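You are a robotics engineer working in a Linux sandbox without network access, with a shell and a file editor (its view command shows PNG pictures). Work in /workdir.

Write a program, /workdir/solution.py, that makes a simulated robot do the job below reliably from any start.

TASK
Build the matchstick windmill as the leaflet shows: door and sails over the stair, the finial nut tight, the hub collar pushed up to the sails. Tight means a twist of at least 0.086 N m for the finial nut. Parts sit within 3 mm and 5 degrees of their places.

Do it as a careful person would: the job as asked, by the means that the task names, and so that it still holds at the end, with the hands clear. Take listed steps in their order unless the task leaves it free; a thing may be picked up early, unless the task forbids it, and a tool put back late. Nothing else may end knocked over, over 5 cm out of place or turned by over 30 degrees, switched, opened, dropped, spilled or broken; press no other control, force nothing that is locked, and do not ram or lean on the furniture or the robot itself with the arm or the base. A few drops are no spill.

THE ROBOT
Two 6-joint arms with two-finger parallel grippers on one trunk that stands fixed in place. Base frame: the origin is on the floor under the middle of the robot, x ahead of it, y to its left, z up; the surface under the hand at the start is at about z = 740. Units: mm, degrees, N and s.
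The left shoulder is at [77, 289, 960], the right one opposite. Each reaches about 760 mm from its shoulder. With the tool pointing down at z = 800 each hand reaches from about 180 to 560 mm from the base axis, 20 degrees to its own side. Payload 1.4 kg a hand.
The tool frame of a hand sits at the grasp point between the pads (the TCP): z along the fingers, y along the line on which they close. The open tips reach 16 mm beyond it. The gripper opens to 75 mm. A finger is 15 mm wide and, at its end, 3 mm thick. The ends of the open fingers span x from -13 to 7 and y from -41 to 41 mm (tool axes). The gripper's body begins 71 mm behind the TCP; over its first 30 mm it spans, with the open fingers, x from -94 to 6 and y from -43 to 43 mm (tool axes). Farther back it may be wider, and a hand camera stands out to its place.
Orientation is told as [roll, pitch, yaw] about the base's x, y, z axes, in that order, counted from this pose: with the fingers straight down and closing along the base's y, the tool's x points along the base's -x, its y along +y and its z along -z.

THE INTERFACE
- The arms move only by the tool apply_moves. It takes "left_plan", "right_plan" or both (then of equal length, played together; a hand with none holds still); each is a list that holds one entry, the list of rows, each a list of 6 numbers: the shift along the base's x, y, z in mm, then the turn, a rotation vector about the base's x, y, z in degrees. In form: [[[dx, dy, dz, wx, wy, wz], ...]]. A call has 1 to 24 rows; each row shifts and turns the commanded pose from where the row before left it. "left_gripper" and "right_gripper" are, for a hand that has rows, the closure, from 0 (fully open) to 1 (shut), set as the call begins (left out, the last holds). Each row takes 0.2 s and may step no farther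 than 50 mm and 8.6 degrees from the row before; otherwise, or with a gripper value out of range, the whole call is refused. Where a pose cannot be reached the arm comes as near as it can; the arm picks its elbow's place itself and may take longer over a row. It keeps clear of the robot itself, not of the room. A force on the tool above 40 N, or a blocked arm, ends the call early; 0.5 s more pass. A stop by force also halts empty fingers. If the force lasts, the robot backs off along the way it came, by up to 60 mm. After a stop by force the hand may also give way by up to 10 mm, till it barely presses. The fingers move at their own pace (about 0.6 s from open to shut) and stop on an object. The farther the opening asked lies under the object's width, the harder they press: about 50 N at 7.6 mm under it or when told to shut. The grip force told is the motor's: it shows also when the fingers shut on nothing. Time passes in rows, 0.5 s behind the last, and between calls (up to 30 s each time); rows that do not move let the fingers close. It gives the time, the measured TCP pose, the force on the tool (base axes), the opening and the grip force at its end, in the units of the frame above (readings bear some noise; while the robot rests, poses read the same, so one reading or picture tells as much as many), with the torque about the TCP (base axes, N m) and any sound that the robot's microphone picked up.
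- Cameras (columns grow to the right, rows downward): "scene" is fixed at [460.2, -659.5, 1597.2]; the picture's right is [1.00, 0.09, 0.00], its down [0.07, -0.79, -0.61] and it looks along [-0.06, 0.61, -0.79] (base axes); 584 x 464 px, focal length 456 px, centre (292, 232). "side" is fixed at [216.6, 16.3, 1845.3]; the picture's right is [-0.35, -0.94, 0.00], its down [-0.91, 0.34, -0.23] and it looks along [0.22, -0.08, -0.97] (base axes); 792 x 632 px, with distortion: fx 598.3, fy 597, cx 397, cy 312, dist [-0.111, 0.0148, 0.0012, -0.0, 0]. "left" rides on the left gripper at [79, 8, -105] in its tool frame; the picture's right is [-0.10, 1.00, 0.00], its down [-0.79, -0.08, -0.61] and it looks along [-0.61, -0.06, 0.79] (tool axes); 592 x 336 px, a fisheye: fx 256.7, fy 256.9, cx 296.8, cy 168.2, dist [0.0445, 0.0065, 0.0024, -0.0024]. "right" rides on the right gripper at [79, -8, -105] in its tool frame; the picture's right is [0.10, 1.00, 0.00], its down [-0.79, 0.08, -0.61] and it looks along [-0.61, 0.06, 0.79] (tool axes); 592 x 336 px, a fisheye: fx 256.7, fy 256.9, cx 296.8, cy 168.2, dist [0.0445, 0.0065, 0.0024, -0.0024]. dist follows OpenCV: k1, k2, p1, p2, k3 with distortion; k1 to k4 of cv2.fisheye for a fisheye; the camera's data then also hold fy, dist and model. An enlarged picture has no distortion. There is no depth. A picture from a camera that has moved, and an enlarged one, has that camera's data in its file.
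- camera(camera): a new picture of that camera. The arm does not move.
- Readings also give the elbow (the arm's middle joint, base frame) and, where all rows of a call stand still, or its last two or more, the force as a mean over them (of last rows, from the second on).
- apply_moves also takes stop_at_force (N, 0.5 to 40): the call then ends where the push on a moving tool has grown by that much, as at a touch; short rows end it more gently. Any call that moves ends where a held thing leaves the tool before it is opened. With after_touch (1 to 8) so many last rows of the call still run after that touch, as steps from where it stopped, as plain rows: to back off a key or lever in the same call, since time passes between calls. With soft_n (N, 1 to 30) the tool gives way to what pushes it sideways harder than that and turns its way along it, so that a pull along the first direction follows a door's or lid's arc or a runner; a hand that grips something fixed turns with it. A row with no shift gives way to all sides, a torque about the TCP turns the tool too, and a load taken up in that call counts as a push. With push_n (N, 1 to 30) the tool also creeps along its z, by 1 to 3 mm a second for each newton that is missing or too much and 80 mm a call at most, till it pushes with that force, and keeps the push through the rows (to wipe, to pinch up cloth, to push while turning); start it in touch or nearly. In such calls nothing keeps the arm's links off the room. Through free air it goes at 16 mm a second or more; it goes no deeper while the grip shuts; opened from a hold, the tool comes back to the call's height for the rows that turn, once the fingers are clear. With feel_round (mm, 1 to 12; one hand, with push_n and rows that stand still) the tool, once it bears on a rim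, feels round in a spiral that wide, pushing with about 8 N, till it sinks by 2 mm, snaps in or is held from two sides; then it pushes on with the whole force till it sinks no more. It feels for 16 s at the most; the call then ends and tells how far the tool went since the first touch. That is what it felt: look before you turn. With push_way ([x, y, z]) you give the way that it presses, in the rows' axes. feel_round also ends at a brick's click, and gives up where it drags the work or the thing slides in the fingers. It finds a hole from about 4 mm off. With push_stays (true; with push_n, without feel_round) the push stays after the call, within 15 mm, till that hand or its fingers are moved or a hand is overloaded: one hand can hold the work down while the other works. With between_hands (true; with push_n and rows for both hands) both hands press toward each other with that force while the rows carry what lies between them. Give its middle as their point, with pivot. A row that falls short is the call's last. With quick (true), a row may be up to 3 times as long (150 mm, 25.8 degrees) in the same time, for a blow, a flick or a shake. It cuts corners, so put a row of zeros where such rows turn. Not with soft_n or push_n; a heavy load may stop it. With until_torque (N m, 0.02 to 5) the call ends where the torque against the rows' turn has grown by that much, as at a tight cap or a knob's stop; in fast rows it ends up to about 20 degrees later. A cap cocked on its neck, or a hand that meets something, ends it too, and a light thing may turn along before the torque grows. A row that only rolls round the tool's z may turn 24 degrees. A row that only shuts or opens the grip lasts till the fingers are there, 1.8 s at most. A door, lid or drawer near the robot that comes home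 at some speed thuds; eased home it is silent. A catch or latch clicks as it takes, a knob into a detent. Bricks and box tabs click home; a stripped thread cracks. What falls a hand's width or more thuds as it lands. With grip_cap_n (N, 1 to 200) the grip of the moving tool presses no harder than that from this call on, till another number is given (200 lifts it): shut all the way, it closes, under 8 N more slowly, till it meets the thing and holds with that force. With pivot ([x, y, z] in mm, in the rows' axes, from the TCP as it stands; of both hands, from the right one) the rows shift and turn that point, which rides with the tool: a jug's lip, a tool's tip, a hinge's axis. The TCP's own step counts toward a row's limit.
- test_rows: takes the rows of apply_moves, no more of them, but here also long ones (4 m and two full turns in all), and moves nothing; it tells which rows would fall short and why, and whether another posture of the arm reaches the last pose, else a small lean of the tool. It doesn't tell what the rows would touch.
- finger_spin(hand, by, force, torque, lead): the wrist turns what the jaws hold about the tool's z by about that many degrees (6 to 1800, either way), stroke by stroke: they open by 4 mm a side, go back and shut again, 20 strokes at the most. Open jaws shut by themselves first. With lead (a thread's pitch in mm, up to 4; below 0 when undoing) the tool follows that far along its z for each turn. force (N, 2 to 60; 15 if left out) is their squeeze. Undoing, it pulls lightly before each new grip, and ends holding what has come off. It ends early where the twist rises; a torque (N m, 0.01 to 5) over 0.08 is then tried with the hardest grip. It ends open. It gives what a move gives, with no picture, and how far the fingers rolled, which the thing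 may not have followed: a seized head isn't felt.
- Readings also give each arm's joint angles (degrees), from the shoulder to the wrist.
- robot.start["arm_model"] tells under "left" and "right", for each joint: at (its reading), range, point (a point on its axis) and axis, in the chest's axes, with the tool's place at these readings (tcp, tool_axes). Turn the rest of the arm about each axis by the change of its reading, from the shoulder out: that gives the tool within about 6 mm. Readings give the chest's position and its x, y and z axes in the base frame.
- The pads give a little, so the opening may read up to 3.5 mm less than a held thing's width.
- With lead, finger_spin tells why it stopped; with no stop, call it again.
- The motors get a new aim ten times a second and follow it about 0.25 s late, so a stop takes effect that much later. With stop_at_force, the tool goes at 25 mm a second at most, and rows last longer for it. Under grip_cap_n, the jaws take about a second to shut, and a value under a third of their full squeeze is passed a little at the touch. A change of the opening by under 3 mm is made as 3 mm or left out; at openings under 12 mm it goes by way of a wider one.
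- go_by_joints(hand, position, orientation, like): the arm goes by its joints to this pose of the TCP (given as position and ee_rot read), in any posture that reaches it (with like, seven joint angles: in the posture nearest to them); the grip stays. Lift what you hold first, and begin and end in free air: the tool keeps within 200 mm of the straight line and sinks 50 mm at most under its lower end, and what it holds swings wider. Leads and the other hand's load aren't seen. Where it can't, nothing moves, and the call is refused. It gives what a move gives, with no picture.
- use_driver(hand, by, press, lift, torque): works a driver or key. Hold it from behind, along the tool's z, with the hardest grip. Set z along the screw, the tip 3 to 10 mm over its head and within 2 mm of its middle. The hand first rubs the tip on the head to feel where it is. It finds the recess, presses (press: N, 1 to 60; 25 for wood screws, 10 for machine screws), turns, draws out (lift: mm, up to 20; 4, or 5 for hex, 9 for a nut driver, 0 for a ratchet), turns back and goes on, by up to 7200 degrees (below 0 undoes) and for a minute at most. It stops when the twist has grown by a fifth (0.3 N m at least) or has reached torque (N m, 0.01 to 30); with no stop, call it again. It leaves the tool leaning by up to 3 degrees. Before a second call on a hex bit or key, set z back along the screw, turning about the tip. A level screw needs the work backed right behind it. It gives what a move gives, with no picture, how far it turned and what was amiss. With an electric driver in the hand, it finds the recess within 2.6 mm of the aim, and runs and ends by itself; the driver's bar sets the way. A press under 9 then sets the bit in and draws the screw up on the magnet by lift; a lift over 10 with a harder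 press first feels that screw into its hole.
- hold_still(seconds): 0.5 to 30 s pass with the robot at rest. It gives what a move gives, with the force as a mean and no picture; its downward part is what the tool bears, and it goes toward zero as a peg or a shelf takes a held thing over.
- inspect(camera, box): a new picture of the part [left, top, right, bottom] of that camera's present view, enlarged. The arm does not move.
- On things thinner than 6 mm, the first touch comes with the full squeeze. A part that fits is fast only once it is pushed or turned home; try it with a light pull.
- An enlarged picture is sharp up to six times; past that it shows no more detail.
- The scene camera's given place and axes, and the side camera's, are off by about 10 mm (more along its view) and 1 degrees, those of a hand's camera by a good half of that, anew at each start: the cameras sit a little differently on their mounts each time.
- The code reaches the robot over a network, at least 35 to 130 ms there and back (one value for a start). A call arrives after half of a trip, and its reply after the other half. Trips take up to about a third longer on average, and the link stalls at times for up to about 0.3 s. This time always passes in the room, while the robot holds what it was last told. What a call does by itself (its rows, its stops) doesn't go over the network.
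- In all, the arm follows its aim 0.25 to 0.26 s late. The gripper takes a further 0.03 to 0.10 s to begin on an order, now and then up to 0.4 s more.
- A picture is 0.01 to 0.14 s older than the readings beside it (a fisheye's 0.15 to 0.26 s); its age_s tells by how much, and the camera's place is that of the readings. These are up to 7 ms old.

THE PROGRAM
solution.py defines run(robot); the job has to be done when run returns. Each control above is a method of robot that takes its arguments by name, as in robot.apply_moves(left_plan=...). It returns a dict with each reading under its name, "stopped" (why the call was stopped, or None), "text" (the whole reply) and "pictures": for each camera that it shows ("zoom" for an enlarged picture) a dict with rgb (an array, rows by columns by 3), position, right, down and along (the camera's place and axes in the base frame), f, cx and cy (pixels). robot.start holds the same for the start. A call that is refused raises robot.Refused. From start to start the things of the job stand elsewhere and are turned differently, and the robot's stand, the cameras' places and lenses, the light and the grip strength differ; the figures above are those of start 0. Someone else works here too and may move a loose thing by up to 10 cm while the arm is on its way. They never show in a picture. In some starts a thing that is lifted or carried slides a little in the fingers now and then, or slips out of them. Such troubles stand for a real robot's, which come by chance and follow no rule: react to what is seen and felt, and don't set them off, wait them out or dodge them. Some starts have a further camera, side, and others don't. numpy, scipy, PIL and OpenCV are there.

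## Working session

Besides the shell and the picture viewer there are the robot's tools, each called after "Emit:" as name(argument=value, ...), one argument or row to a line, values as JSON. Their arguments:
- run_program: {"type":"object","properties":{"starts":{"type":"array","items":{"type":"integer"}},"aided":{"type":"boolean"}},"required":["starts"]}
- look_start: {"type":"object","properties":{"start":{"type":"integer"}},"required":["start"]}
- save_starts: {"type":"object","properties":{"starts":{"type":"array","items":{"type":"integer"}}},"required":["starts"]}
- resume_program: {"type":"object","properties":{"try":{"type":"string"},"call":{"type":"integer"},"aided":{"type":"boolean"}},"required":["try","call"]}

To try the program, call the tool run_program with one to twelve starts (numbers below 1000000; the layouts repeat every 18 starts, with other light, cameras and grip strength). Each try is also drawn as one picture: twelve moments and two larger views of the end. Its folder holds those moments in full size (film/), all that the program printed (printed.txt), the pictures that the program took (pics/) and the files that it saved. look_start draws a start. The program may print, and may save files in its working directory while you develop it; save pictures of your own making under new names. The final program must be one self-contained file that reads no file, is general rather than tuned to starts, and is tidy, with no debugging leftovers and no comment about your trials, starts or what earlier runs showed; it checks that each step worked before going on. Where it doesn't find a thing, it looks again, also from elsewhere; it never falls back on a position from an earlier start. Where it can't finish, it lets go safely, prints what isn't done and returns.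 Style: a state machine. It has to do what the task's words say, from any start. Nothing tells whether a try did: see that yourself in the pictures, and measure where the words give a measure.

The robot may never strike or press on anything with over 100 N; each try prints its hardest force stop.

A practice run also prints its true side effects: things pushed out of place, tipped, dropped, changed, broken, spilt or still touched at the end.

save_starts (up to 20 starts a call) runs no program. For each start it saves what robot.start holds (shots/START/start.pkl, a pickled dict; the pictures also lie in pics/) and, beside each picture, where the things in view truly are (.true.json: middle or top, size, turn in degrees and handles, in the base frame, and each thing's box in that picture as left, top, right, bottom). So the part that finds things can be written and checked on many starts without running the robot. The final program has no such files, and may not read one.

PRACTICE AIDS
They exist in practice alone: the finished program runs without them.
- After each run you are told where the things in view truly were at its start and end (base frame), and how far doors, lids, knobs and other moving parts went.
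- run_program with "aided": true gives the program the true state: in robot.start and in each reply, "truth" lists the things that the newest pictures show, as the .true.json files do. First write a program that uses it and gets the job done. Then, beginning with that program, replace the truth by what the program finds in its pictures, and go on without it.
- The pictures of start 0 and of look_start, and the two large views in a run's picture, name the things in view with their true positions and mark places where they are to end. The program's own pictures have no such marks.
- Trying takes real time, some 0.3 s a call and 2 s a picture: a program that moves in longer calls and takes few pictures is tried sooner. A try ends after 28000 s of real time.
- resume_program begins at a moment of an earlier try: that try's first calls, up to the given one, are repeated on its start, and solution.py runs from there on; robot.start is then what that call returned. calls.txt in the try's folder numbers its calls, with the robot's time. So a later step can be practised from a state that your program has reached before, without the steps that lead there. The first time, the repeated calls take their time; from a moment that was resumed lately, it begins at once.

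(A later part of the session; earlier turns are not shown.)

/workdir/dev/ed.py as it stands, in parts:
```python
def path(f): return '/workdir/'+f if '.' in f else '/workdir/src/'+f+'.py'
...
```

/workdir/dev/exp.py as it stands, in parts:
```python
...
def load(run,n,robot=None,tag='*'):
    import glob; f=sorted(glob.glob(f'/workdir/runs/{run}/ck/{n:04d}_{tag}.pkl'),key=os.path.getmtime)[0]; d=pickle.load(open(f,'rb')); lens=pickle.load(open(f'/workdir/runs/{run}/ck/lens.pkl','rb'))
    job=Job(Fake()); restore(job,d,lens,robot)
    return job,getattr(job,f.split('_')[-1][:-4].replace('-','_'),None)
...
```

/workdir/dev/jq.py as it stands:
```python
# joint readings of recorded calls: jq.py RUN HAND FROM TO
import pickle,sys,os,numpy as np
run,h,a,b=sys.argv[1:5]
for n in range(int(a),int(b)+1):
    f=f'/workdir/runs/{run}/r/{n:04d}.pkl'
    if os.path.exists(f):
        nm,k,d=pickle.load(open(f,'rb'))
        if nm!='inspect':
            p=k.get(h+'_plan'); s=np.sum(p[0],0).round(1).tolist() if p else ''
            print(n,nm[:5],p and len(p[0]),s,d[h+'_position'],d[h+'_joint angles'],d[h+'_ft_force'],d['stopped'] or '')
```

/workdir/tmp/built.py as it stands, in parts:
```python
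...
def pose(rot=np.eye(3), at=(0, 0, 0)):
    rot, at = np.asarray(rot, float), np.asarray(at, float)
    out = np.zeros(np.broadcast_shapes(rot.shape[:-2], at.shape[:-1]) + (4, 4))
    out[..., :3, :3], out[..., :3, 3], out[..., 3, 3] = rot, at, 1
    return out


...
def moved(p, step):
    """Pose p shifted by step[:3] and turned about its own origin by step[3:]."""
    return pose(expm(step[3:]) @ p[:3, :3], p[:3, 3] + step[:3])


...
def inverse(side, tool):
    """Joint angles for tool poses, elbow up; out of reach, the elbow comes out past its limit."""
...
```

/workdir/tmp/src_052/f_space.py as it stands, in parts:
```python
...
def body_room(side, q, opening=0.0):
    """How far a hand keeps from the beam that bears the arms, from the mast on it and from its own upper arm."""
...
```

```bash
cd /workdir/dev; export OMP_NUM_THREADS=1 OPENBLAS_NUM_THREADS=1; cat > t53.py <<'E'
from exp import *
import glob
np.set_printoptions(precision=2, suppress=True, linewidth=170)
run=sys.argv[1]
for f in sorted(glob.glob(f'/workdir/runs/{run}/ck/0*.pkl'))[int(sys.argv[2])::int(sys.argv[3])]:
    d=pickle.load(open(f,'rb'))
    h=d['H'][int(sys.argv[4])]
    print(f.split('/')[-1][:-4].ljust(18),(h['command']-h['q'])/DEG,'trail',h['trail'].mean(0)/DEG,h['in_step'])
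E
python3 t53.py 053_start57 0 9 1
```

```text
0000_calibrate     [0. 0. 0. 0. 0. 0.] trail [-0.02  0.05 -0.1  -0.1  -0.03  0.  ] True
0078_let-go        [ 0.44  1.2  -0.78 -0.45 -1.09 -0.17] trail [-0.01  0.06 -0.12 -0.01 -0.03 -0.  ] True
0151_let-go        [ 0.48  1.09 -0.34 -1.17 -0.79 -0.69] trail [ 0.01  0.08 -0.1  -0.04 -0.04 -0.02] True
0184_let-go        [ 0.45  1.19 -1.61 -0.27 -0.78 -0.89] trail [ 0.02  0.09 -0.11 -0.02 -0.04 -0.03] True
0214_let-go        [ 0.37  1.05  0.51 -0.97  0.47 -0.58] trail [ 0.03  0.1  -0.11 -0.03 -0.05 -0.02] True
0237_make-room     [ 0.4   1.21  0.33 -1.03  0.78 -0.49] trail [ 0.02  0.13 -0.12 -0.06 -0.05 -0.01] True
0268_make-room     [ 0.38  1.38 -1.36 -0.57 -0.98  0.53] trail [ 0.02  0.15 -0.15 -0.06 -0.05 -0.02] True
0322_make-room     [ 0.27  1.48 -1.45 -0.22 -0.88 -1.11] trail [ 0.02  0.17 -0.16 -0.05 -0.06 -0.04] True
0352_plan          [-0.37 -0.81  0.94  0.4  -0.46  0.73] trail [ 0.01  0.18 -0.17 -0.05 -0.06 -0.03] True
0389_plan          [-0.03 -1.66 -0.88  0.64  0.02 -0.06] trail [ 0.01  0.21 -0.22  0.   -0.07 -0.04] True
0428_let-go        [ 0.15  1.45 -1.39 -0.54 -1.09 -0.79] trail [ 0.    0.22 -0.21 -0.01 -0.09 -0.03] True
0466_let-go        [ 0.26  1.58 -1.98  0.44 -0.89 -1.61] trail [ 0.01  0.25 -0.24  0.01 -0.1  -0.03] True
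0672_take          [ 0.42  1.08 -1.43  0.58  0.92  0.55] trail [ 0.02  0.25 -0.33  0.07 -0.07 -0.08] True
0702_plan          [ 0.22  1.16 -1.58 -0.29 -0.84 -1.55] trail [ 0.    0.2  -0.37  0.1  -0.08 -0.12] True
0736_plan          [-0.12 -0.69  0.51  0.3   0.37  0.66] trail [ 0.01  0.22 -0.39  0.11 -0.09 -0.12] True
0783_let-go        [ 0.09  1.17  0.06 -0.71 -1.13 -1.18] trail [ 0.01  0.23 -0.41  0.1  -0.1  -0.13] True
0830_recover       [-0.04  0.08 -0.03 -0.04  0.06 -0.1 ] trail [-0.05  0.23 -0.43  0.12 -0.13 -0.17] True
```

```bash
cd /workdir/dev; export OMP_NUM_THREADS=1 OPENBLAS_NUM_THREADS=1; python3 t53.py 053_start57 142 2 1 | head -12; python3 jq.py 053_start57 right 827 838;  python3 - <<'E'
import pickle
for n in (829,830,842):
    nm,k,d=pickle.load(open(f'/workdir/runs/053_start57/r/{n:04d}.pkl','rb'))
    print(n,nm,{a:b for a,b in k.items()} if n!=829 else ''); print([l for l in d['text'].split('\n') if not l.startswith(('left','chest'))][:14] if n==842 else '')
E
```

```text
0795_present       [ 0.01 -1.71 -1.49  0.89 -0.17 -0.2 ] trail [ 0.01  0.24 -0.45  0.13 -0.12 -0.13] True
0830_recover       [-0.04  0.08 -0.03 -0.04  0.06 -0.1 ] trail [-0.05  0.23 -0.43  0.12 -0.13 -0.17] True
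0834_present       [ 0.39 -0.82  0.52 -0.99  0.68 -0.76] trail [-0.04  0.23 -0.43  0.12 -0.13 -0.17] True
0956_recover       [-1.15  0.17  0.09 -3.43 -1.2  -2.95] trail [-0.09  0.23 -0.43  0.   -0.16 -0.29] True
0959_present       [-0.03  0.01 -0.06  0.06  0.17  0.12] trail [-0.09  0.23 -0.43  0.   -0.16 -0.29] True
829 apply 3 [1.4, -2.9, -0.6, 0.9, -2.0, -1.4] [318.8, 171.6, 909.0] [77.2, 51.2, 0.0, 111.5, -73.2, 134.6, -88.3] [-0.7, -2.7, 2.2] 
830 go_by None  [318.4, 171.9, 909.3] [77.3, 51.2, 0.0, 111.5, -73.1, 134.6, -88.2] [0.1, 0.5, 0.8] 
831 go_by None  [318.4, 171.9, 909.3] [77.3, 51.2, 0.0, 111.5, -73.1, 134.6, -88.2] [0.3, -0.5, 0.0] 
832 go_by None  [318.1, 172.1, 909.2] [77.3, 51.2, 0.0, 111.5, -73.1, 134.6, -88.2] [0.8, -0.7, 0.0] 
833 apply 6 [-17.1, 0.1, 6.8, 0.3, -0.5, -0.1] [304.2, 173.6, 908.4] [79.1, 51.0, 0.0, 112.1, -73.1, 136.2, -88.1] [0.8, 2.8, -1.4] 
834 apply None  [303.9, 173.4, 908.4] [79.2, 50.9, 0.0, 112.1, -73.1, 136.3, -88.2] [1.1, 2.2, -1.6] 
835 apply 3 [1.6, 4.8, 6.1, 1.2, 2.4, -2.7] [304.4, 171.9, 906.1] [79.6, 50.6, 0.0, 110.5, -68.9, 139.5, -85.8] [0.7, -1.2, -2.8] 
836 apply None  [304.4, 171.8, 906.3] [79.6, 50.6, 0.0, 110.5, -68.8, 139.7, -85.7] [1.1, -0.9, -1.8] 
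829 apply_moves 

830 go_by_joints {'hand': 'right', 'position': [318.8, 171.6, 909.0], 'orientation': [-90.30000000000001, -2.0000000000000027, 122.60000000000001], 'like': [77.2, 51.2, 0.0, 111.5, -73.2, 134.6, -88.3]}

842 apply_moves {'right_plan': [[[-9.790062934111461, 6.443417804139301, 0.9275492431585235, -0.8899067614137114, 2.780766701937675, 1.3366671284785467], [0.0, 0.0, 0.0, 0.0, 0.0, 0.0], [0.0, 0.0, 0.0, 0.0, 0.0, 0.0], [2.1455894381184635, -6.53456244072342, 7.345258098471845, 2.6036487629645717, -0.5571178732857179, -2.362189842857963], [0.0, 0.0, 0.0, 0.0, 0.0, 0.0]]]}
['t: 1631.4', 'right_position: [304.5, 172.4, 895.6]', 'right_ee_rot: [-86.7, -1.1, 120.2]', 'right_ft_force: [1.0, 1.0, -1.9]', 'right_moment: [-0.1, 0.0, 0.01]', 'right_grip_width: 22.9', 'right_grasp_force: 20.8', 'right_joint angles: [79.5, 51.1, 0.0, 110.4, -66.4, 139.1, -85.1]', 'right_elbow: [100.8, -78.1, 1125.9]', "right joints allow a turn about the tool's z of: [110.0, -20.0]"]
```

```bash
cd /workdir/dev; export OMP_NUM_THREADS=1 OPENBLAS_NUM_THREADS=1; cat > t54.py <<'E'
# command minus reading, in joints, over recorded calls
from exp import *
import glob
np.set_printoptions(precision=1, suppress=True, linewidth=170)
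def series(run):
    cmd={}; out=[]
    for f in sorted(glob.glob(f'/workdir/runs/{run}/r/*.pkl')):
        if os.path.getsize(f)>30000: continue
        nm,k,d=pickle.load(open(f,'rb')); n=int(f[-8:-4])
        if nm in('inspect','camera'): continue
        for h,side in SIDES.items():
            R=pose(Rotation.from_euler('xyz',d[h+'_ee_rot'],degrees=True).as_matrix()@DOWN,d[h+'_position'])
            if nm=='go_by_joints' and k['hand']==h: cmd[h]=pose(Rotation.from_euler('xyz',k['orientation'],degrees=True).as_matrix()@DOWN,k['position'])
            elif h+'_plan' in k:
                if d['stopped'] or 'out of reach' in d['text']: cmd[h]=R; continue
                if h not in cmd: cmd[h]=None; continue
                if cmd[h] is None: continue
                for r in k[h+'_plan'][0]: cmd[h]=moved(cmd[h],np.array(r)*np.r_[1,1,1,DEG,DEG,DEG])
                q=inverse(side,R); out.append((n,h,q/DEG,(inverse(side,cmd[h])-q)/DEG,len(k[h+'_plan'][0])))
    return out
if __name__=='__main__':
    for n,h,q,e,l in series(sys.argv[1]):
        if int(sys.argv[2])<=n<=int(sys.argv[3]) and h==sys.argv[4]: print(n,q,e,'cmd',q+e)
E
python3 t54.py 053_start57 833 858 right
```

```text
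833 [ 79.1  50.9 112.1 -73.  136.2 -88.1] [ 0.4 -0.8  0.5 -1.   0.7 -0.8] cmd [ 79.5  50.1 112.6 -74.  136.9 -88.9]
835 [ 79.6  50.6 110.6 -69.  139.5 -85.8] [ 0.3 -1.8 -1.   1.5  0.6  0.8] cmd [ 79.9  48.8 109.5 -67.5 140.  -84.9]
839 [ 79.   51.3 110.3 -70.2 138.3 -87.5] [-1.2  2.7 -0.4 -5.1 -2.3 -3.7] cmd [ 77.8  53.9 109.9 -75.4 136.  -91.1]
842 [ 79.5  51.1 110.3 -66.4 139.1 -85.1] [-0.5  0.1 -0.  -5.3 -1.  -2.4] cmd [ 79.   51.3 110.3 -71.7 138.2 -87.5]
843 [ 79.5  51.1 110.5 -70.  137.8 -85. ] [-0.5  0.2 -0.1 -4.9 -1.1 -2.5] cmd [ 79.   51.3 110.3 -75.  136.8 -87.5]
844 [ 79.5  51.  110.5 -71.  137.4 -85. ] [-0.5  0.3 -0.1 -5.1 -1.4 -2.5] cmd [ 79.   51.3 110.3 -76.1 136.  -87.5]
845 [ 79.6  51.  110.4 -71.1 137.4 -85. ] [-0.6  0.3 -0.1 -5.2 -1.8 -2.5] cmd [ 79.   51.3 110.3 -76.4 135.6 -87.5]
846 [ 79.6  51.  110.4 -71.2 137.4 -85.1] [-0.6  0.2 -0.1 -5.3 -2.  -2.4] cmd [ 79.   51.3 110.3 -76.5 135.4 -87.5]
847 [ 79.6  50.9 110.5 -71.8 137.  -85. ] [-0.6  0.3 -0.2 -4.9 -2.  -2.5] cmd [ 79.   51.3 110.3 -76.7 135.  -87.5]
848 [ 79.6  50.9 110.5 -71.7 136.6 -85. ] [-0.6  0.3 -0.2 -4.8 -1.9 -2.5] cmd [ 79.   51.3 110.3 -76.6 134.7 -87.5]
849 [ 79.6  50.9 110.5 -71.6 137.9 -84.9] [-0.6  0.3 -0.2 -4.8 -1.1 -2.6] cmd [ 79.   51.3 110.3 -76.4 136.8 -87.5]
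850 [ 79.6  50.9 110.5 -71.9 137.  -84.9] [-0.6  0.4 -0.2 -4.4 -2.2 -2.6] cmd [ 79.   51.3 110.3 -76.3 134.8 -87.5]
851 [ 79.6  51.  110.4 -71.3 136.6 -85. ] [-0.6  0.3 -0.1 -4.8 -2.1 -2.5] cmd [ 79.   51.3 110.3 -76.  134.5 -87.5]
852 [ 78.   51.  110.3 -68.  137.9 -85. ] [-1.1  0.2  0.1 -3.4 -1.1 -2.5] cmd [ 76.9  51.3 110.3 -71.5 136.8 -87.5]
853 [ 79.4  51.5 110.2 -70.5 138.3 -87.9] [-0.6  2.6 -1.  -4.8 -1.6 -3.8] cmd [ 78.8  54.1 109.2 -75.3 136.7 -91.7]
856 [ 80.   51.4 110.1 -67.4 138.8 -85.6] [-0.6  0.1  0.1 -4.8 -0.9 -2.3] cmd [ 79.4  51.5 110.2 -72.2 137.8 -87.9]
857 [ 80.   51.3 110.2 -70.6 138.1 -85.1] [-0.5  0.2 -0.  -4.4 -1.2 -2.8] cmd [ 79.4  51.5 110.2 -75.  136.9 -87.9]
858 [ 80.   51.2 110.3 -70.9 137.6 -85.1] [-0.5  0.3 -0.1 -5.  -1.4 -2.8] cmd [ 79.4  51.5 110.2 -75.9 136.1 -87.9]
```

```bash
cd /workdir/dev; export OMP_NUM_THREADS=1 OPENBLAS_NUM_THREADS=1; cat > t55.py <<'E'
from t54 import *
import sys
rows=[]
for run in sorted(x.split('/')[-1] for x in glob.glob('/workdir/runs/05[023]_start*')):
    for n,h,q,e,l in series(run):
        rows.append((run,n,h,q,e,float(body_room(SIDES[h],(q+e)*DEG)),float(body_room(SIDES[h],q*DEG))))
pickle.dump(rows,open('/workdir/tmp/cmdq.pkl','wb'))
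R=np.array([r[5] for r in rows]); E=np.array([np.abs(r[4][3:]).max() for r in rows])
for lo,hi in ((-50,0),(0,4),(4,8),(8,12),(12,16),(16,22),(22,30),(30,999)):
    m=(R>=lo)&(R<hi); print(lo,hi,m.sum(),(E[m]>3).sum(), sorted({r[0][-2:] for r,k in zip(rows,m&(E>3)) if k}))
for r in rows:
    if r[0]=='053_start57' and r[2]=='right' and 800<r[1]<845: print(r[1],r[3],r[4],round(r[5],1),round(r[6],1))
E
python3 t55.py; sed -n 1,58p ../src/f_space.py
```

```text
-50 0 5 2 ['50']
0 4 11 9 ['50']
4 8 5 0 []
8 12 11 2 ['57']
12 16 22 10 ['57']
16 22 47 11 ['52', '57']
22 30 121 52 ['52', '55', '57']
30 999 6836 208 ['49', '52', '53', '54', '55', '57', '61', '64']
801 [ 78.7  50.8 111.4 -71.5 137.  -87.7] [-0.7  1.6 -1.1 -1.4 -0.8 -1.6] 17.2 20.7
804 [ 79.   50.7 111.4 -70.9 137.1 -87.4] [-0.2  0.1 -0.  -1.5  0.2 -0.2] 22.9 19.0
805 [ 79.   50.7 111.4 -71.4 136.4 -87.4] [-0.3  0.1 -0.  -1.4  0.1 -0.3] 23.0 19.0
806 [ 79.1  50.7 111.4 -71.6 136.4 -87.2] [-0.3  0.1 -0.1 -1.4 -0.1 -0.5] 23.2 19.1
807 [ 79.1  50.7 111.4 -72.4 136.  -87.2] [-0.3  0.1 -0.1 -0.7  0.  -0.5] 23.3 20.7
808 [ 79.   50.8 111.3 -71.5 136.4 -87.3] [-0.3  0.   0.1 -1.2 -0.2 -0.4] 22.6 19.3
809 [ 77.6  50.9 111.3 -71.6 136.4 -87.4] [-0.8 -0.1  0.1 -0.1 -0.2 -0.3] 23.3 22.9
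812 [ 77.5  51.1 111.3 -71.8 135.5 -88.1] [-1.   1.5 -1.4 -1.2 -1.3 -2. ] 17.4 21.9
815 [ 78.9  50.9 112.2 -72.2 136.4 -88.3] [-0.3  0.1  0.2 -1.3 -0.1 -1.7] 19.2 17.0
818 [ 79.1  50.8 112.4 -72.5 135.2 -87.6] [-0.3  0.1 -0.2 -1.6 -0.  -0.7] 20.0 14.7
819 [ 79.2  50.8 112.3 -73.3 134.6 -87.4] [-0.3  0.1 -0.1 -1.7 -0.2 -0.9] 21.2 16.2
820 [ 79.2  50.9 112.3 -73.9 134.7 -87.4] [-0.3  0.  -0.1 -1.2 -0.4 -0.9] 21.3 17.4
821 [ 79.1  50.9 112.3 -73.3 134.1 -87.4] [-0.3  0.  -0.1 -1.5 -0.  -0.9] 20.6 15.8
822 [ 79.2  50.8 112.3 -73.6 134.2 -87.4] [-0.3  0.  -0.1 -1.3  0.  -0.9] 20.9 16.4
823 [ 77.2  50.9 112.2 -73.3 134.6 -87.4] [-0.8 -0.   0.  -0.4 -0.3 -0.9] 22.5 22.0
826 [ 77.3  51.2 111.6 -73.4 134.7 -88.3] [-0.9  1.5 -1.3  0.8 -0.7 -1.9] 14.9 21.8
833 [ 79.1  50.9 112.1 -73.  136.2 -88.1] [ 0.4 -0.8  0.5 -1.   0.7 -0.8] 21.4 17.3
835 [ 79.6  50.6 110.6 -69.  139.5 -85.8] [ 0.3 -1.8 -1.   1.5  0.6  0.8] 32.4 18.4
839 [ 79.   51.3 110.3 -70.2 138.3 -87.5] [-1.2  2.7 -0.4 -5.1 -2.3 -3.7] 10.7 19.5
842 [ 79.5  51.1 110.3 -66.4 139.1 -85.1] [-0.5  0.1 -0.  -5.3 -1.  -2.4] 22.4 11.2
843 [ 79.5  51.1 110.5 -70.  137.8 -85. ] [-0.5  0.2 -0.1 -4.9 -1.1 -2.5] 28.0 17.3
844 [ 79.5  51.  110.5 -71.  137.4 -85. ] [-0.5  0.3 -0.1 -5.1 -1.4 -2.5] 29.5 19.6
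from e_vision import *

# ----------------------------------------------------------------------------
# Free space: the arm as a set of balls, and how far they keep from bodies
# ----------------------------------------------------------------------------


def finger_points():
    """Points on the finger that closes toward -y, as it stands when shut."""
    zs, backs, inners, outers = np.array(FINGER[::-1]).T
    points = []
    for z in (16, 13, 10, 6, 2, -3, -9, -16, -24, -33, -45, -60):
        back, inner, outer = (np.interp(z, zs, a) for a in (backs, inners, outers))
        count = int((6 - back) / (4.5 if z > -10 else 8 if z > -30 else 14)) + 2
        points += [(x, y, z) for x in np.linspace(back, 6, count) for y in (inner, outer)]
    points += [(6, np.interp(z, zs, inners), z) for z in (-12, -20, -28, -37, -41, -50, -55)]
    return np.array(points)


FINGER_POINTS = finger_points()
# x, y, z and radius, in the tool's frame, of the gripper's body and of the camera on its rod.
BODY_BALLS = np.array([(x, y, -84, 18) for x in (-82, -57, -32, -6) for y in (-32, -11, 11, 32)]
                      + [(-44, 0, z, 35) for z in (-115, -140, -165)]
                      + [(x, 0, -115, 10) for x in (0, 16, 32, 48, 64)]
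                      + [(86, y, -114, 17) for y in (-8, 8)], float)
# The same for the links behind the gripper, by the number of the link.
LINK_BALLS = {1: np.array([(0, 0, z, 45) for z in (130, 200, 264)], float),
              2: np.array([(x, 0, 55, 42) for x in (50, 100, 150, 200, 245)], float),
              3: np.array([(30, 0, 20, 38), (74, 0, 0, 36), (74, 0, 60, 44)], float)}
BEAM_MIDDLE, BEAM_SIZE = np.array([30.0, 0, 820]), np.array([272.0, 848, 64])
MAST_PLACE, MAST_RADIUS = np.array([-40.0, 0]), 36.0
# The beam that bears the arms, and the links by their numbers, as far as they may block a camera's view.
BEAM = Shape([box(*BEAM_SIZE + 14, BLACK)], 200)
LINK_SHAPES = {0: Shape([stack(8, [(-110, 96), (30, 96)], BLACK)], 200),
               1: Shape([stack(8, [(-30, 76), (300, 76)], BLACK)], 200),
               2: Shape([box((-45, 285), 86, (-30, 100), BLACK)], 200),
               3: Shape([box((0, 120), 90, (-40, 105), BLACK)], 200),
               6: Shape([box((0, 104), 44, (-135, -95), BLACK)], 200)}


def gripper_balls(opening):
    """The gripper in the tool's frame."""
    finger = np.vstack([np.c_[FINGER_POINTS, np.zeros(len(FINGER_POINTS))],
                        [(x, 13, -68, 13) for x in (-86, -64, -42, -20, -2)]]) + [0, opening / 2, 0, 0]
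    return np.vstack([finger, finger * [1, -1, 1, 1], BODY_BALLS])


def shape_balls(shape, at):
    """A carried shape, as points along its edges."""
    points = np.vstack([shape.corners, shape.edge_points[::3]])
    points = points[np.unique(np.round(points / 3), axis=0, return_index=True)[1]]
    return np.c_[apply(at, points), np.zeros(len(points))]


def link_balls(side, tools):
    """Centres and radii of the arm behind the gripper, for a stack of tool poses."""
    frames = links(side, inverse(side, tools))
    return (np.concatenate([apply(frames[k], balls[:, :3]) for k, balls in LINK_BALLS.items()], -2),
```

```bash
cd /workdir/dev; export OMP_NUM_THREADS=1 OPENBLAS_NUM_THREADS=1; cat > t56.py <<'E'
import pickle,numpy as np,itertools,re
np.set_printoptions(precision=1, suppress=True, linewidth=170)
rows=pickle.load(open('/workdir/tmp/cmdq.pkl','rb'))
def state(run,n):
    s=''
    for l in open(f'/workdir/runs/{run}/log.txt'):
        m=re.match(r'(\d+) == (.*) \d+s',l)
        if m and int(m[1])<n: s=m[2]
    return s
for (run,h),g in itertools.groupby(sorted(rows,key=lambda r:(r[0],r[2],r[1])),key=lambda r:(r[0],r[2])):
    for big,k in itertools.groupby(g,key=lambda r:np.abs(r[4][3:]).max()>2.6):
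        k=list(k)
        if big and len(k)>=4: print(run[4:],h[0],k[0][1],k[-1][1],len(k),state(run,k[0][1]),'q',k[0][3].round(),'e',np.median([r[4] for r in k],0),'room %.0f'%k[0][5])
E
python3 t56.py
```

```text
start49 l 499 502 4 tighten finial nut q [ 21.  22.  86.  46.  58. -45.] e [-0.4  0.6 -1.9  3.1  0.1 -1.2] room 241
start49 l 504 507 4 tighten finial nut q [ 21.  22.  86.  45.  58. -45.] e [-0.4  0.7 -2.   3.4  0.1 -1.2] room 241
start49 l 517 520 4 tighten finial nut q [ 21.  22.  86.  45.  58. -45.] e [-0.3  0.7 -1.8  3.2 -0.1 -1.5] room 241
start49 l 522 528 7 tighten finial nut q [ 21.  22.  86.  45.  58. -45.] e [-0.4  0.3 -1.6  3.6  0.1 -1. ] room 241
start52 r 739 747 7 join red sail q [ 73.  52. 108. -75. 163. -92.] e [ 0.2  0.1  0.  -3.7 -0.6 -1.7] room 24
start52 r 751 801 31 join red sail q [ 73.  52. 109. -74. 161. -91.] e [ 0.6  0.2  1.6 -9.4 -1.  -4.6] room 17
start55 r 722 726 5 join tail vane q [ 43.  38.  64.  30. 120.  27.] e [-0.2 -0.   0.7 -3.2 -0.3 -0.7] room 250
start55 r 757 761 5 join tail vane q [ 43.  37.  65.  29. 118.  26.] e [-0.1  0.   0.4 -3.3 -0.3 -0.6] room 249
start57 r 839 956 92 join red sail q [ 79.  51. 110. -70. 138. -87.] e [-0.6  0.3 -0.1 -5.1 -1.8 -3. ] room 11
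start57 r 975 994 12 join red sail q [ 77.  51. 111. -71. 136. -89.] e [-0.2  0.1 -0.1 -4.4 -0.2 -1.8] room 14
start57 r 1001 1024 18 join red sail q [ 79.  50. 112. -67. 138. -87.] e [-0.1  0.2 -0.1 -4.5 -0.  -1.9] room 29
start57 r 1028 1059 22 join red sail q [ 78.  50. 113. -69. 136. -88.] e [-0.2  0.2 -0.2 -4.4 -0.  -1.9] room 12
start57 r 1061 1069 9 join red sail q [ 79.  49. 114. -74. 134. -86.] e [-0.3  0.3 -0.4 -4.6 -0.1 -2. ] room 33
```

```bash
cd /workdir; cp -r src tmp/src_053; cat dev/ed.py; grep -n "def cast" -A32 src/c_shapes.py; grep -n "^class View" -A75 src/e_vision.py
```

```text
def path(f): return '/workdir/'+f if '.' in f else '/workdir/src/'+f+'.py'
def sub(f,a,b,c=1):
    f=path(f); s=open(f).read(); assert a in s,(f,a[:60]); open(f,'w').write(s.replace(a,b,c))
def between(f,a,b,new):
    f=path(f); s=open(f).read(); i=s.index(a); j=s.index(b,i+1) if b else len(s); open(f,'w').write(s[:i]+new+s[j:])
51:    def cast(self, origin, rays):
52-        """Distance to the first hit of each unit ray (inf for none) and the plane that is hit."""
53-        depth, plane = np.full(len(rays), np.inf), np.zeros(len(rays), int)
54-        to_centre = self.centre - origin
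55-        near = np.flatnonzero(norm(np.cross(rays, to_centre)) < self.radius)
56-        if len(near):
57-            slope = (rays[near] @ self.normals.T).astype(np.float32)
58-            slope[slope == 0] = 1e-9
59-            reach = -(self.normals @ origin + self.offsets).astype(np.float32) / slope
60-            entering = np.where(slope < 0, reach, -np.inf)
61-            enter = np.maximum.reduceat(entering, self.first, axis=1)
62-            leave = np.minimum.reduceat(np.where(slope > 0, reach, np.inf), self.first, axis=1)
63-            enter[(enter > leave) | (enter < 0)] = np.inf
64-            depth[near] = enter.min(1)
65-            first_hit = self.owner == enter.argmin(1)[:, None]
66-            plane[near] = np.where(first_hit, entering, -np.inf).argmax(1)
67-        return depth, plane
68-
69-
70-class Skin:
71-    """For each of many ways to look at a shape: points spread evenly over its outline, and their materials."""
72-
73-    HEIGHTS = np.linspace(-0.99, 0.99, 150)
74-    WAYS = np.c_[np.sqrt(1 - HEIGHTS[:, None] ** 2) * turn(Z, np.arange(150) * 2.4)[:, :2, 0], HEIGHTS]
75-
76-    def __init__(self, shape, count=120):
77-        lattice = np.c_[(np.arange(377) + 0.5) / 377, np.arange(377) * 0.618034 % 1]
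78-        points, materials, areas = [], [], []
79-        for way in self.WAYS:
80-            offsets = shape.corners - shape.centre
81-            axes = np.linalg.svd(offsets - np.outer(offsets @ way, way), full_matrices=False)[2][:2]
82-            low, size = (offsets @ axes.T).min(0), np.ptp(offsets @ axes.T, axis=0)
83-            rays = unit(3000 * way + (low + lattice * size) @ axes)
--
106:def cast(eye, rays, bodies):
107-    """Range, material, surface normal and number of the body that each ray from an eye meets first."""
108-    depth, material = np.full(len(rays), np.inf), np.full(len(rays), OTHER)
109-    normal, number = np.zeros((len(rays), 3)), np.full(len(rays), -1)
110-    for k, body in enumerate(bodies):
111-        shape, rot = body.shape, body.pose[:3, :3]
112-        reach, plane = shape.cast((eye - body.pose[:3, 3]) @ rot, rays @ rot)
113-        nearer = reach < depth
114-        depth[nearer], number[nearer] = reach[nearer], k
115-        material[nearer] = shape.materials[shape.owner[plane[nearer]]]
116-        normal[nearer] = shape.normals[plane[nearer]] @ rot.T
117-    return depth, material, normal, number
118-
119-
120-def box(xs, ys, zs, material):
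121-    """A box; a single number stands for a width about zero."""
122-    spans = [(-s / 2, s / 2) if np.isscalar(s) else s for s in (xs, ys, zs)]
123-    return np.array(list(itertools.product(*spans)), float), material
124-
125-
126-def stack(sides, levels, material, at=(0, 0)):
127-    """A convex solid through regular polygons, given as (height, width across flats)."""
128-    angles = (np.arange(sides) + 0.5) * 2 * np.pi / sides
129-    ring = np.c_[np.cos(angles), np.sin(angles)] / np.cos(np.pi / sides) / 2
130-    return np.vstack([np.c_[ring * width + at, np.full(sides, z)] for z, width in levels]), material
131-
132-
133-def placed(p, solids):
134-    return [(apply(p, corners), material) for corners, material in solids]
135-
136-
137-LAID = pose(turn(Y, 90 * DEG))      # takes a solid's z axis to x
67:class View:
68-    """A picture without distortion, and the best known pose of its camera."""
69-
70-    def __init__(self, picture, tool, mount, target, gain, screens):
71-        self.pose, self.mount, self.target, self.screens = tool @ mount, mount, target, screens
72-        self.f = picture["f"]
73-        self.middle = np.array([picture["cx"], picture["cy"]]) - 0.5
74-        self.raw, self.size = picture["rgb"], np.array(picture["rgb"].shape[1::-1])
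75-        self.doubt, self.on = spread(0.01, 0.003), None
76-        self.develop(gain)
77-
78-    def develop(self, gain):
79-        """Applies the colour gains; what is overexposed is not darkened."""
80-        glare = np.clip((self.raw - np.float32(235)) / 15, 0, 1)
81-        gain = np.maximum(np.float32(gain), glare + np.float32(gain) * (1 - glare))
82-        self.rgb = np.clip(self.raw * gain + 0.5, 0, 255).astype(np.uint8)
83-        self.closed, self.lines = {}, None
84-
85-    @property
86-    def tool(self):
87-        return self.pose @ inv(self.mount)
88-
89-    def local(self, points):
90-        return (points - self.pose[:3, 3]) @ self.pose[:3, :3]
91-
92-    def project(self, points):
93-        local = self.local(points)
94-        return local[..., :2] / np.maximum(local[..., 2:], 1e-3) * self.f + self.middle
95-
96-    def rays(self, uv):
97-        local = np.concatenate([(uv - self.middle) / self.f, np.ones(uv.shape[:-1] + (1,))], -1)
98-        return unit(local @ self.pose[:3, :3].T)
99-
100-    def on_plane(self, uv, height):
101-        return meet_level(self.pose[:3, 3], self.rays(uv), height)
102-
103-    def shows(self, uv, border=2):
104-        return ((uv > border) & (uv < self.size - 1 - border)).all(-1)
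105-
106-    def plain(self, point):
107-        """The picture with the dark joints between the matchsticks near a point filled in."""
108-        width = int(np.clip(round(0.2 * self.f / max(self.local(point)[2], 50)), 0, 2)) * 2 + 1
109-        if width not in self.closed:
110-            kernel = cv2.getStructuringElement(cv2.MORPH_ELLIPSE, (width, width))
111-            smooth = cv2.GaussianBlur(self.rgb, (0, 0), 0.6)
112-            self.closed[width] = cv2.morphologyEx(smooth, cv2.MORPH_CLOSE, kernel)
113-        return self.closed[width]
114-
115-    def ridges(self):
116-        """How much brighter than its surroundings each pixel of the mat is."""
117-        if self.lines is None:
118-            soft = cv2.GaussianBlur(np.float32(self.rgb), (0, 0), 1.0)
119-            grey, broad = soft.mean(2), cv2.GaussianBlur(soft.mean(2), (0, 0), 2.5)
120-            mat = cv2.erode((costs_of(soft)[..., [MAT, TABLE]].min(2) < 2.5).astype(np.uint8), np.ones((7, 7)))
121-            self.lines = np.clip((grey - broad) / (broad + 10), -0.04, 0.04) * mat
122-        return self.lines
123-
124-    def covered(self, bodies):
125-        """Which pixels show some bodies."""
126-        mask = np.zeros(self.rgb.shape[:2], np.uint8)
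127-        for body in bodies:
128-            for corners, _ in body.shape.solids:
129-                points = apply(body.pose, corners)
130-                ahead = self.local(points)[:, 2] - 10
131-                front, back = (a.ravel() for a in np.meshgrid(np.flatnonzero(ahead > 0), np.flatnonzero(ahead <= 0)))
132-                cut = points[front] + (points[back] - points[front]) * (ahead[front] / (ahead[front] - ahead[back]))[:, None]
133-                if (ahead > 0).any():
134-                    uv = self.project(np.vstack([points[ahead > 0], cut]))
135-                    cv2.fillConvexPoly(mask, cv2.convexHull(uv.round().astype(np.int32)), 1)
136-        return mask > 0
137-
138-    def cast(self, uv, bodies):
139-        return cast(self.pose[:3, 3], self.rays(uv), bodies)
140-
141-
142-class Edges:
```

```bash
cd /workdir; sed -n '3,45p' runs/053_start64/log.txt | cut -c1-140; echo; sed -n '138,152p' runs/053_start64/log.txt | cut -c1-140
```

```text
54  seen gallery [ 80.1 265.2  14.4] up [0.0, 0.0, 1.0] s0.83 c2.2 lead 15.1 n4
54  seen door tier [-70.5 139.2  20.2] up [0.0, 0.0, 1.0] s0.96 c2.2 lead 17.8 n2
54  seen wide tier [ 49.1 360.2  20.6] up [0.0, -0.0, 1.0] s0.97 c2.3 lead 68.7 n4
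54  seen medium tier [-171.    28.8   15.2] up [-0.06, 0.28, 0.96] s0.95 c1.7 lead 31.3 n2
54  seen head [ 159.9 -342.6   27.2] up [0.25, -0.09, 0.96] s0.78 c2.3 lead 25.8 n3
54  seen narrow tier [ -5.8 249.3  20.6] up [-0.0, 0.0, 1.0] s0.94 c1.6 lead 42.0 n3
54  seen roof [ -37.8 -430.8    8.2] up [0.31, 0.13, 0.94] s0.94 c2.3 lead 42.9 n2
54  seen red sail [  85.3 -222.9   11.9] up [0.0, 0.0, 1.0] s0.71 c1.2 lead 201.4 n4
54  seen wind shaft [ -73.2 -139.8    7.9] up [0.0, 1.0, -0.0] s0.94 c2.3 lead 31.6 n2
54  seen stair [-161.1  303.2    2.1] up [0.56, 0.08, -0.83] s0.72 c1.6 lead 3.2 n2
54  seen hub collar [ -99.8 -369.9   10.9] up [0.0, 1.0, 0.0] s0.98 c1.0 lead 2.7 n2
54  seen finial nut [-124.6  -64.9    8.9] up [1.0, 0.0, 0.0] s0.94 c2.1 lead 18.0 n3
54 == locate stair 137s
54 == make_room stair 137s
54 == plan stair 146s
54 !! no hand can take the stair to its place plan<to_seat<plan<run
54 == recover stair 147s
56 == locate stair 156s
56 == make_room stair 156s
56 == plan stair 160s
56 !! no hand can take the stair to its place plan<to_seat<plan<run
56 == recover stair 160s
58 == locate stair 162s
58 == make_room stair 162s
58 == plan stair 165s
58 !! no hand can take the stair to its place plan<to_seat<plan<run
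58 == recover stair 166s
60 == locate stair 168s
63  seen stair [-164.6  301.1    6.5] up [0.03, 0.11, 0.99] s0.71 c1.6 lead 1.2 n1
66  seen stair [-160.   303.5    1.3] up [-0.53, 0.0, 0.85] s0.78 c2.0 lead 5.6 n2
66 == make_room stair 177s
66 == plan stair 178s
66  plan LL cost 19.8 w 24 open 40 40 lean 30 q [-35.  42. 111.  32.  63.  81.]
66 == take stair 178s
70  confirm [-0.4 -0.3 0.4|-0.0 -0.4 -0.5] s1.00 c1.8 cam 0.77/23
71  missed [0.9 0.3 1.0|0.1 0.1 -0.0]
72  closed 23.8 24
75  load [-0.0 -0.0 1.3|0.5 -3.6 0.1] s0.88 c0.4 n1 cam 0.77/36
75 == plan stair 193s
75  plan LL cost 18.2 w 24 open None 40 lean 33 q [-36.  44. 110.  33.  59.  79.]
75 == set_down stair 194s
79  load [0.0 -0.2 0.1|0.0 0.2 -0.4] s0.94 c1.9 n1 cam 0.79/44
84  confirm [-0.1 -0.0 0.0|0.0 -0.0 0.6] s1.00 c2.4 cam 0.73/43

190 == accept wide tier 410s
190 == locate gallery 410s
190 == make_room gallery 410s
190 == plan gallery 410s
190  plan L cost 2.5 w 49 open 65 65 lean 41 q [ 18.  33. 100.   8. 104.  11.]
190 == take gallery 410s
196  confirm [1.3 0.2 0.0|-0.0 -0.0 -0.3] s0.78 c2.1 cam 0.82/87
198  missed [3.0 -1.0 1.8|0.1 0.3 -0.0]
199  closed 0.0 49
199 !! the fingers have not closed on the gallery as they should close_on<grip<take<take<run
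199 == recover gallery 424s
203 == review gallery 427s
209  mill sta 0.5/0.4(1.0) doo 0.6/0.4(1.0) wid 0.8/0.7(0.9) cam 0.90/348 0.97/433
209 == locate gallery 438s
209 == make_room gallery 438s
```

```bash
cd /workdir; sed -n '153,164p' runs/053_start64/log.txt | cut -c1-140; echo; sed -n '240,252p;478,490p' runs/053_start65/log.txt | cut -c1-170; echo; sed -n '248,266p' runs/052_start54/log.txt | cut -c1-170; echo; sed -n '358,372p' runs/053_start55/log.txt | cut -c1-150
```

```text
209 == plan gallery 438s
209  plan L cost 2.6 w 49 open 65 65 lean 51 q [  7.  32. 107.  -4.  64. -28.]
209 == take gallery 438s
215  confirm [-0.0 0.0 0.0|0.0 0.0 -0.2] s0.03 c-1.7 cam 0.88/44
215  seen gallery [105.8 335.4  14.5] up [0.0, 0.0, 1.0] s0.77 c2.3 lead 0.9 n1
215 == locate gallery 449s
218  seen gallery [103.7 334.9  14.3] up [-0.0, 0.0, 1.0] s0.87 c2.1 lead 11.2 n2
218 == make_room gallery 457s
218 == plan gallery 457s
218  plan L cost 2.9 w 49 open 65 65 lean 51 q [ 19.  29. 113. -11. 106.  10.]
218 == take gallery 457s
222  confirm [0.7 -0.1 0.0|0.0 -0.0 -0.6] s0.83 c1.9 cam 0.82/59

303  entered 5.9 0.5
306  joint own [-0.1 -0.0 0.1|-0.1 -0.3 -0.2] 0.73 par [0.6 -0.4 -0.1|0.1 0.2 0.4] 0.97 hand [0.6 -0.1 0.3|0.0 -0.3 0.1] 0.84 
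306   rel* [0.3 0.4 -10.9|-0.5 -0.5 0.0]
306  push 0.1 [ 4.6 -0.7  3.4]
306 == let_go head 685s
310  joint own [0.8 0.3 -0.4|-0.8 0.0 0.3] 0.74 par [0.4 -0.1 -0.1|0.0 0.1 0.3] 0.99 
310  seat -0.1 aside 0.5 abs [0.4 0.6 -0.3|0.3 0.1 0.9]
310 == accept head 691s
310 == locate roof 691s
316 !! the roof is not where it was examine<locate<run
316 == recover roof 702s
318 == review roof 704s
325  mill sta 0.4/0.8(0.8) doo 0.4/0.5(0.9) wid 0.7/0.8(0.9) gal 1.0/0.9(0.7) med 0.7/0.3(1.0) nar 0.4/0.2(1.0) hea 0.9/0.4(0.8) cam 0.87/713 0.84/657
720  load [2.0 0.5 0.9|0.5 -1.5 -0.2] s0.63 c1.7 n1 cam 0.00/0 0.92/238
720  joint own [0.1 0.1 0.2|0.3 -0.1 0.3] 0.45 par [-0.5 0.4 -0.1|-0.1 0.5 0.4] 0.88 hand [-0.6 0.8 -0.3|0.1 0.0 0.3] 0.61 1.0 0.7
720   rel [1.3 0.3 14.2|-0.4 -2.4 -0.4]
720 == join tail vane 2068s
723  joint own [-0.5 0.3 0.3|0.4 0.2 0.1] 0.32 par [0.0 -0.2 -0.1|0.0 0.1 -0.0] 0.83 hand [-0.6 0.4 0.3|0.0 -0.0 0.0] 0.60 1.0 0.7
723  joint own [-0.5 0.3 0.3|0.4 0.2 0.1] 0.32 par [0.0 -0.2 -0.1|0.0 0.1 -0.0] 0.84 hand [-0.6 0.4 0.3|0.0 -0.0 0.0] 0.60 1.0 0.7
723  load [-0.0 0.2 -0.3|0.2 0.2 0.1] s0.50 c1.9 n5 cam 1.00/1 0.91/251
723  joint own [0.0 0.1 0.1|0.4 0.0 0.1] 0.35 par [0.0 -0.1 -0.1|0.0 0.0 -0.0] 0.84 hand [-0.7 0.4 0.4|0.1 -0.0 0.0] 0.60 1.0 0.7
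723 !! the tail vane and its seat are not seen well measure<enter<<genexpr><join<run
723 == recover tail vane 2073s
728 == plan tail vane 2084s
728  plan L cost 6.4 w 5 open None 21 lean 39 q [10. 18. 95. 23. 97.  7.]
728 == present tail vane 2084s

323  plan R cost 2.0 w 44 open None 60 lean 61 q [ 47.  31.  89.  10. 128.  28.]
323 == present roof 573s
328  bymill 0.66/141 [-1.2 0.8 0.5|-0.3 -0.0 0.3]
329  joint own [0.5 -0.3 -0.5|0.6 1.0 -0.6] 0.38 par [-0.1 -0.4 -0.2|0.2 -0.1 -0.1] 0.79 hand [0.0 -0.2 -0.3|-0.2 0.0 -0.2] 0.80 
329  joint own [0.4 -0.5 -0.7|0.5 1.1 -0.6] 0.37 par [-0.1 -0.7 -0.4|0.2 -0.1 -0.1] 0.80 hand [-0.0 -0.4 -0.6|-0.2 0.0 -0.2] 0.78 
329  load [1.2 -0.1 -0.3|1.2 -1.4 -1.7] s0.99 c2.1 n1 cam 0.00/0 0.72/76
329  joint own [-0.4 0.4 0.2|0.3 -0.2 -0.3] 0.32 par [0.0 -0.2 -0.0|0.2 -0.1 -0.1] 0.79 hand [-0.0 0.1 -0.1|-0.2 0.1 -0.2] 0.78 
329 !! the roof and its seat are not seen well measure<present<present<run
329 == recover roof 586s
333 == plan roof 592s
333  plan R cost 2.1 w 44 open None 60 lean 59 q [ 46.  31.  88.  12. 127.  26.]
333 == present roof 592s
338  joint own [-0.3 -0.3 -0.7|0.1 -0.1 -0.4] 0.34 par [-0.3 -0.0 0.1|0.2 -0.2 0.1] 0.78 hand [0.3 -0.4 -0.9|-0.0 -0.0 -0.1] 0.84 
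338  joint own [-0.4 -0.3 -0.7|0.1 -0.1 -0.4] 0.36 par [-0.4 0.0 0.1|0.2 -0.2 0.1] 0.78 hand [0.3 -0.4 -0.8|-0.0 -0.0 -0.1] 0.83 
338  load [-0.1 -0.2 -0.1|-0.0 -0.0 -0.5] s0.99 c2.0 n1 cam 0.00/0 0.71/75
338  joint own [-0.5 0.2 -0.2|0.2 -0.1 -0.4] 0.38 par [-0.2 -0.1 0.0|0.2 -0.2 0.1] 0.78 hand [0.5 -0.4 -0.9|-0.0 -0.0 -0.1] 0.85 
338 !! the roof and its seat are not seen well measure<present<present<run
338 == recover roof 601s
342 == plan roof 608s

502  stroke 12 False [0.0, -0.02, 0.04]
505  closed 17.1 17.8
507  stroke 12 False [0.01, -0.04, 0.04]
510  closed 17.1 17.8
512  stroke 12 False [0.0, -0.04, 0.1]
516  joint own [-0.2 -0.4 -0.6|-0.2 0.2 0.8] 0.77 par [0.1 -0.2 0.1|-0.1 0.1 0.8] 0.83 1.0
517  nut 1.7 False
518  closed 9.5 17.8
518 !! the fingers have not closed on the finial nut as they should close_on<twist<<genexpr><screw_down<tighten
518 == recover finial nut 1450s
522 == review finial nut 1458s
529  mill sta 0.7/1.1(0.9) doo 0.5/2.4(0.9) wid 0.4/5.6(0.9) gal 0.6/8.5(0.7) med 0.6/10.4(1.0) nar 0.5/12.3(1.0) hea 2.1/14.7(0.9) roo 0.6/13.6(0.9) 
529 == tighten finial nut 1475s
529  strokes left 48.0 22.0 -82.0
537  joint own [0.2 0.4 0.1|0.5 1.0 0.7] 0.70 par [-0.1 0.5 0.0|0.3 0.3 0.5] 0.93 1.0
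```

```bash
cd /workdir; sed -n '232,312p' runs/053_start78/log.txt | cut -c1-150 | grep -v "joint own"
```

```text
327 == present narrow tier 725s
332  load [-1.0 0.2 0.2|0.1 0.5 0.3] s0.79 c1.2 n1 cam 0.91/113 0.87/310
332   rel [-0.5 -1.1 13.5|-0.2 -0.2 0.1]
332 == join narrow tier 740s
335   rel [0.3 -1.0 6.2|0.1 -0.3 -0.3]
345  peck 7.1 [-0.6  0.4  0. ]
347   rel* [-0.4 0.4 -6.5|0.8 0.5 0.0]
347  entered 6.5 0.5
350   rel* [-0.3 -0.0 -10.9|-0.1 0.0 0.0]
350  push 0.1 [ 3.7 -1.6  1.9]
350 == let_go narrow tier 770s
354  seat -0.0 aside 0.3 abs [-1.1 1.1 -0.1|0.4 -0.1 -0.2]
354 == accept narrow tier 777s
354 == locate head 777s
354 == make_room head 777s
354 == plan head 777s
354  plan L cost 6.4 w 40 open 56 56 lean 10 q [16. 33. 75. 66. 93. 19.]
354 == take head 778s
359  confirm [0.2 0.3 0.1|-0.0 0.1 0.0] s0.86 c2.2 cam 0.79/316
361  missed [-0.3 -1.4 3.4|0.2 0.2 0.1]
362  closed 39.6 40
364  load [-0.1 0.4 0.6|0.2 0.6 0.1] s0.75 c2.0 n1 cam 0.79/279
364 == plan head 794s
364  plan L cost 2.4 w 40 open None 56 lean 10 q [16. 32. 75. 66. 94. 19.]
364 == present head 794s
370  load [0.0 0.0 -0.5|-0.1 0.1 0.1] s0.72 c1.8 n1 cam 0.92/305 0.86/382
370   rel [-0.3 -0.1 19.3|-0.3 -1.8 -0.1]
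370 == join head 815s
373   rel [1.6 -1.6 7.3|-0.2 -0.8 -0.4]
382  peck 0.7 [-2.4  0.3  2. ]
386   rel [-1.6 0.5 4.5|0.2 0.1 -0.3]
389  peck -0.2 [-0.8  0.   4.5]
393  load [2.1 -0.2 1.4|-0.2 -0.5 0.1] s0.50 c1.7 n5 cam 0.90/299 0.86/327
393   rel [0.0 0.6 5.8|0.2 -0.0 0.1]
403  peck 0.1 [-1.7  1.   4.2]
407   rel [-1.6 -0.3 4.7|0.2 0.2 -0.2]
415  peck 0.0 [-2.9  0.1  2.8]
419   rel [-0.8 0.6 5.1|-0.3 -0.2 -0.1]
422  peck 0.4 [-3.   1.   2.5]
426   rel [-0.4 0.8 5.4|-0.5 -0.1 0.5]
430  peck 0.1 [-3.2  0.9  3.9]
434   rel [-0.5 -0.0 5.2|-0.2 -0.1 0.2]
445  peck 0.9 [-1.8  1.   3.5]
449   rel [-0.1 -1.0 5.8|0.5 0.3 -0.4]
452  peck -0.4 [-3.2  0.3  4.8]
452 !! the head does not go on join<run
452 == recover head 971s
457 == plan head 987s
457  plan L cost 7.9 w 40 open None 56 lean 11 q [16. 32. 75. 65. 93. 19.]
457 == present head 987s
462  load [1.2 0.1 -0.2|-0.2 -0.4 0.2] s0.69 c1.8 n1 cam 0.88/294 0.87/372
462   rel [-0.8 -0.2 9.4|0.0 0.3 -0.1]
462 == join head 1000s
465   rel [0.3 -0.5 6.7|-0.1 0.0 -0.1]
466  peck 8.6 [-2.1 -0.1  0.3]
468   rel* [-0.4 0.2 -9.4|0.4 2.5 0.0]
468  entered 9.4 0.4
471   rel* [-0.3 0.2 -11.0|-0.4 -0.2 -0.1]
```

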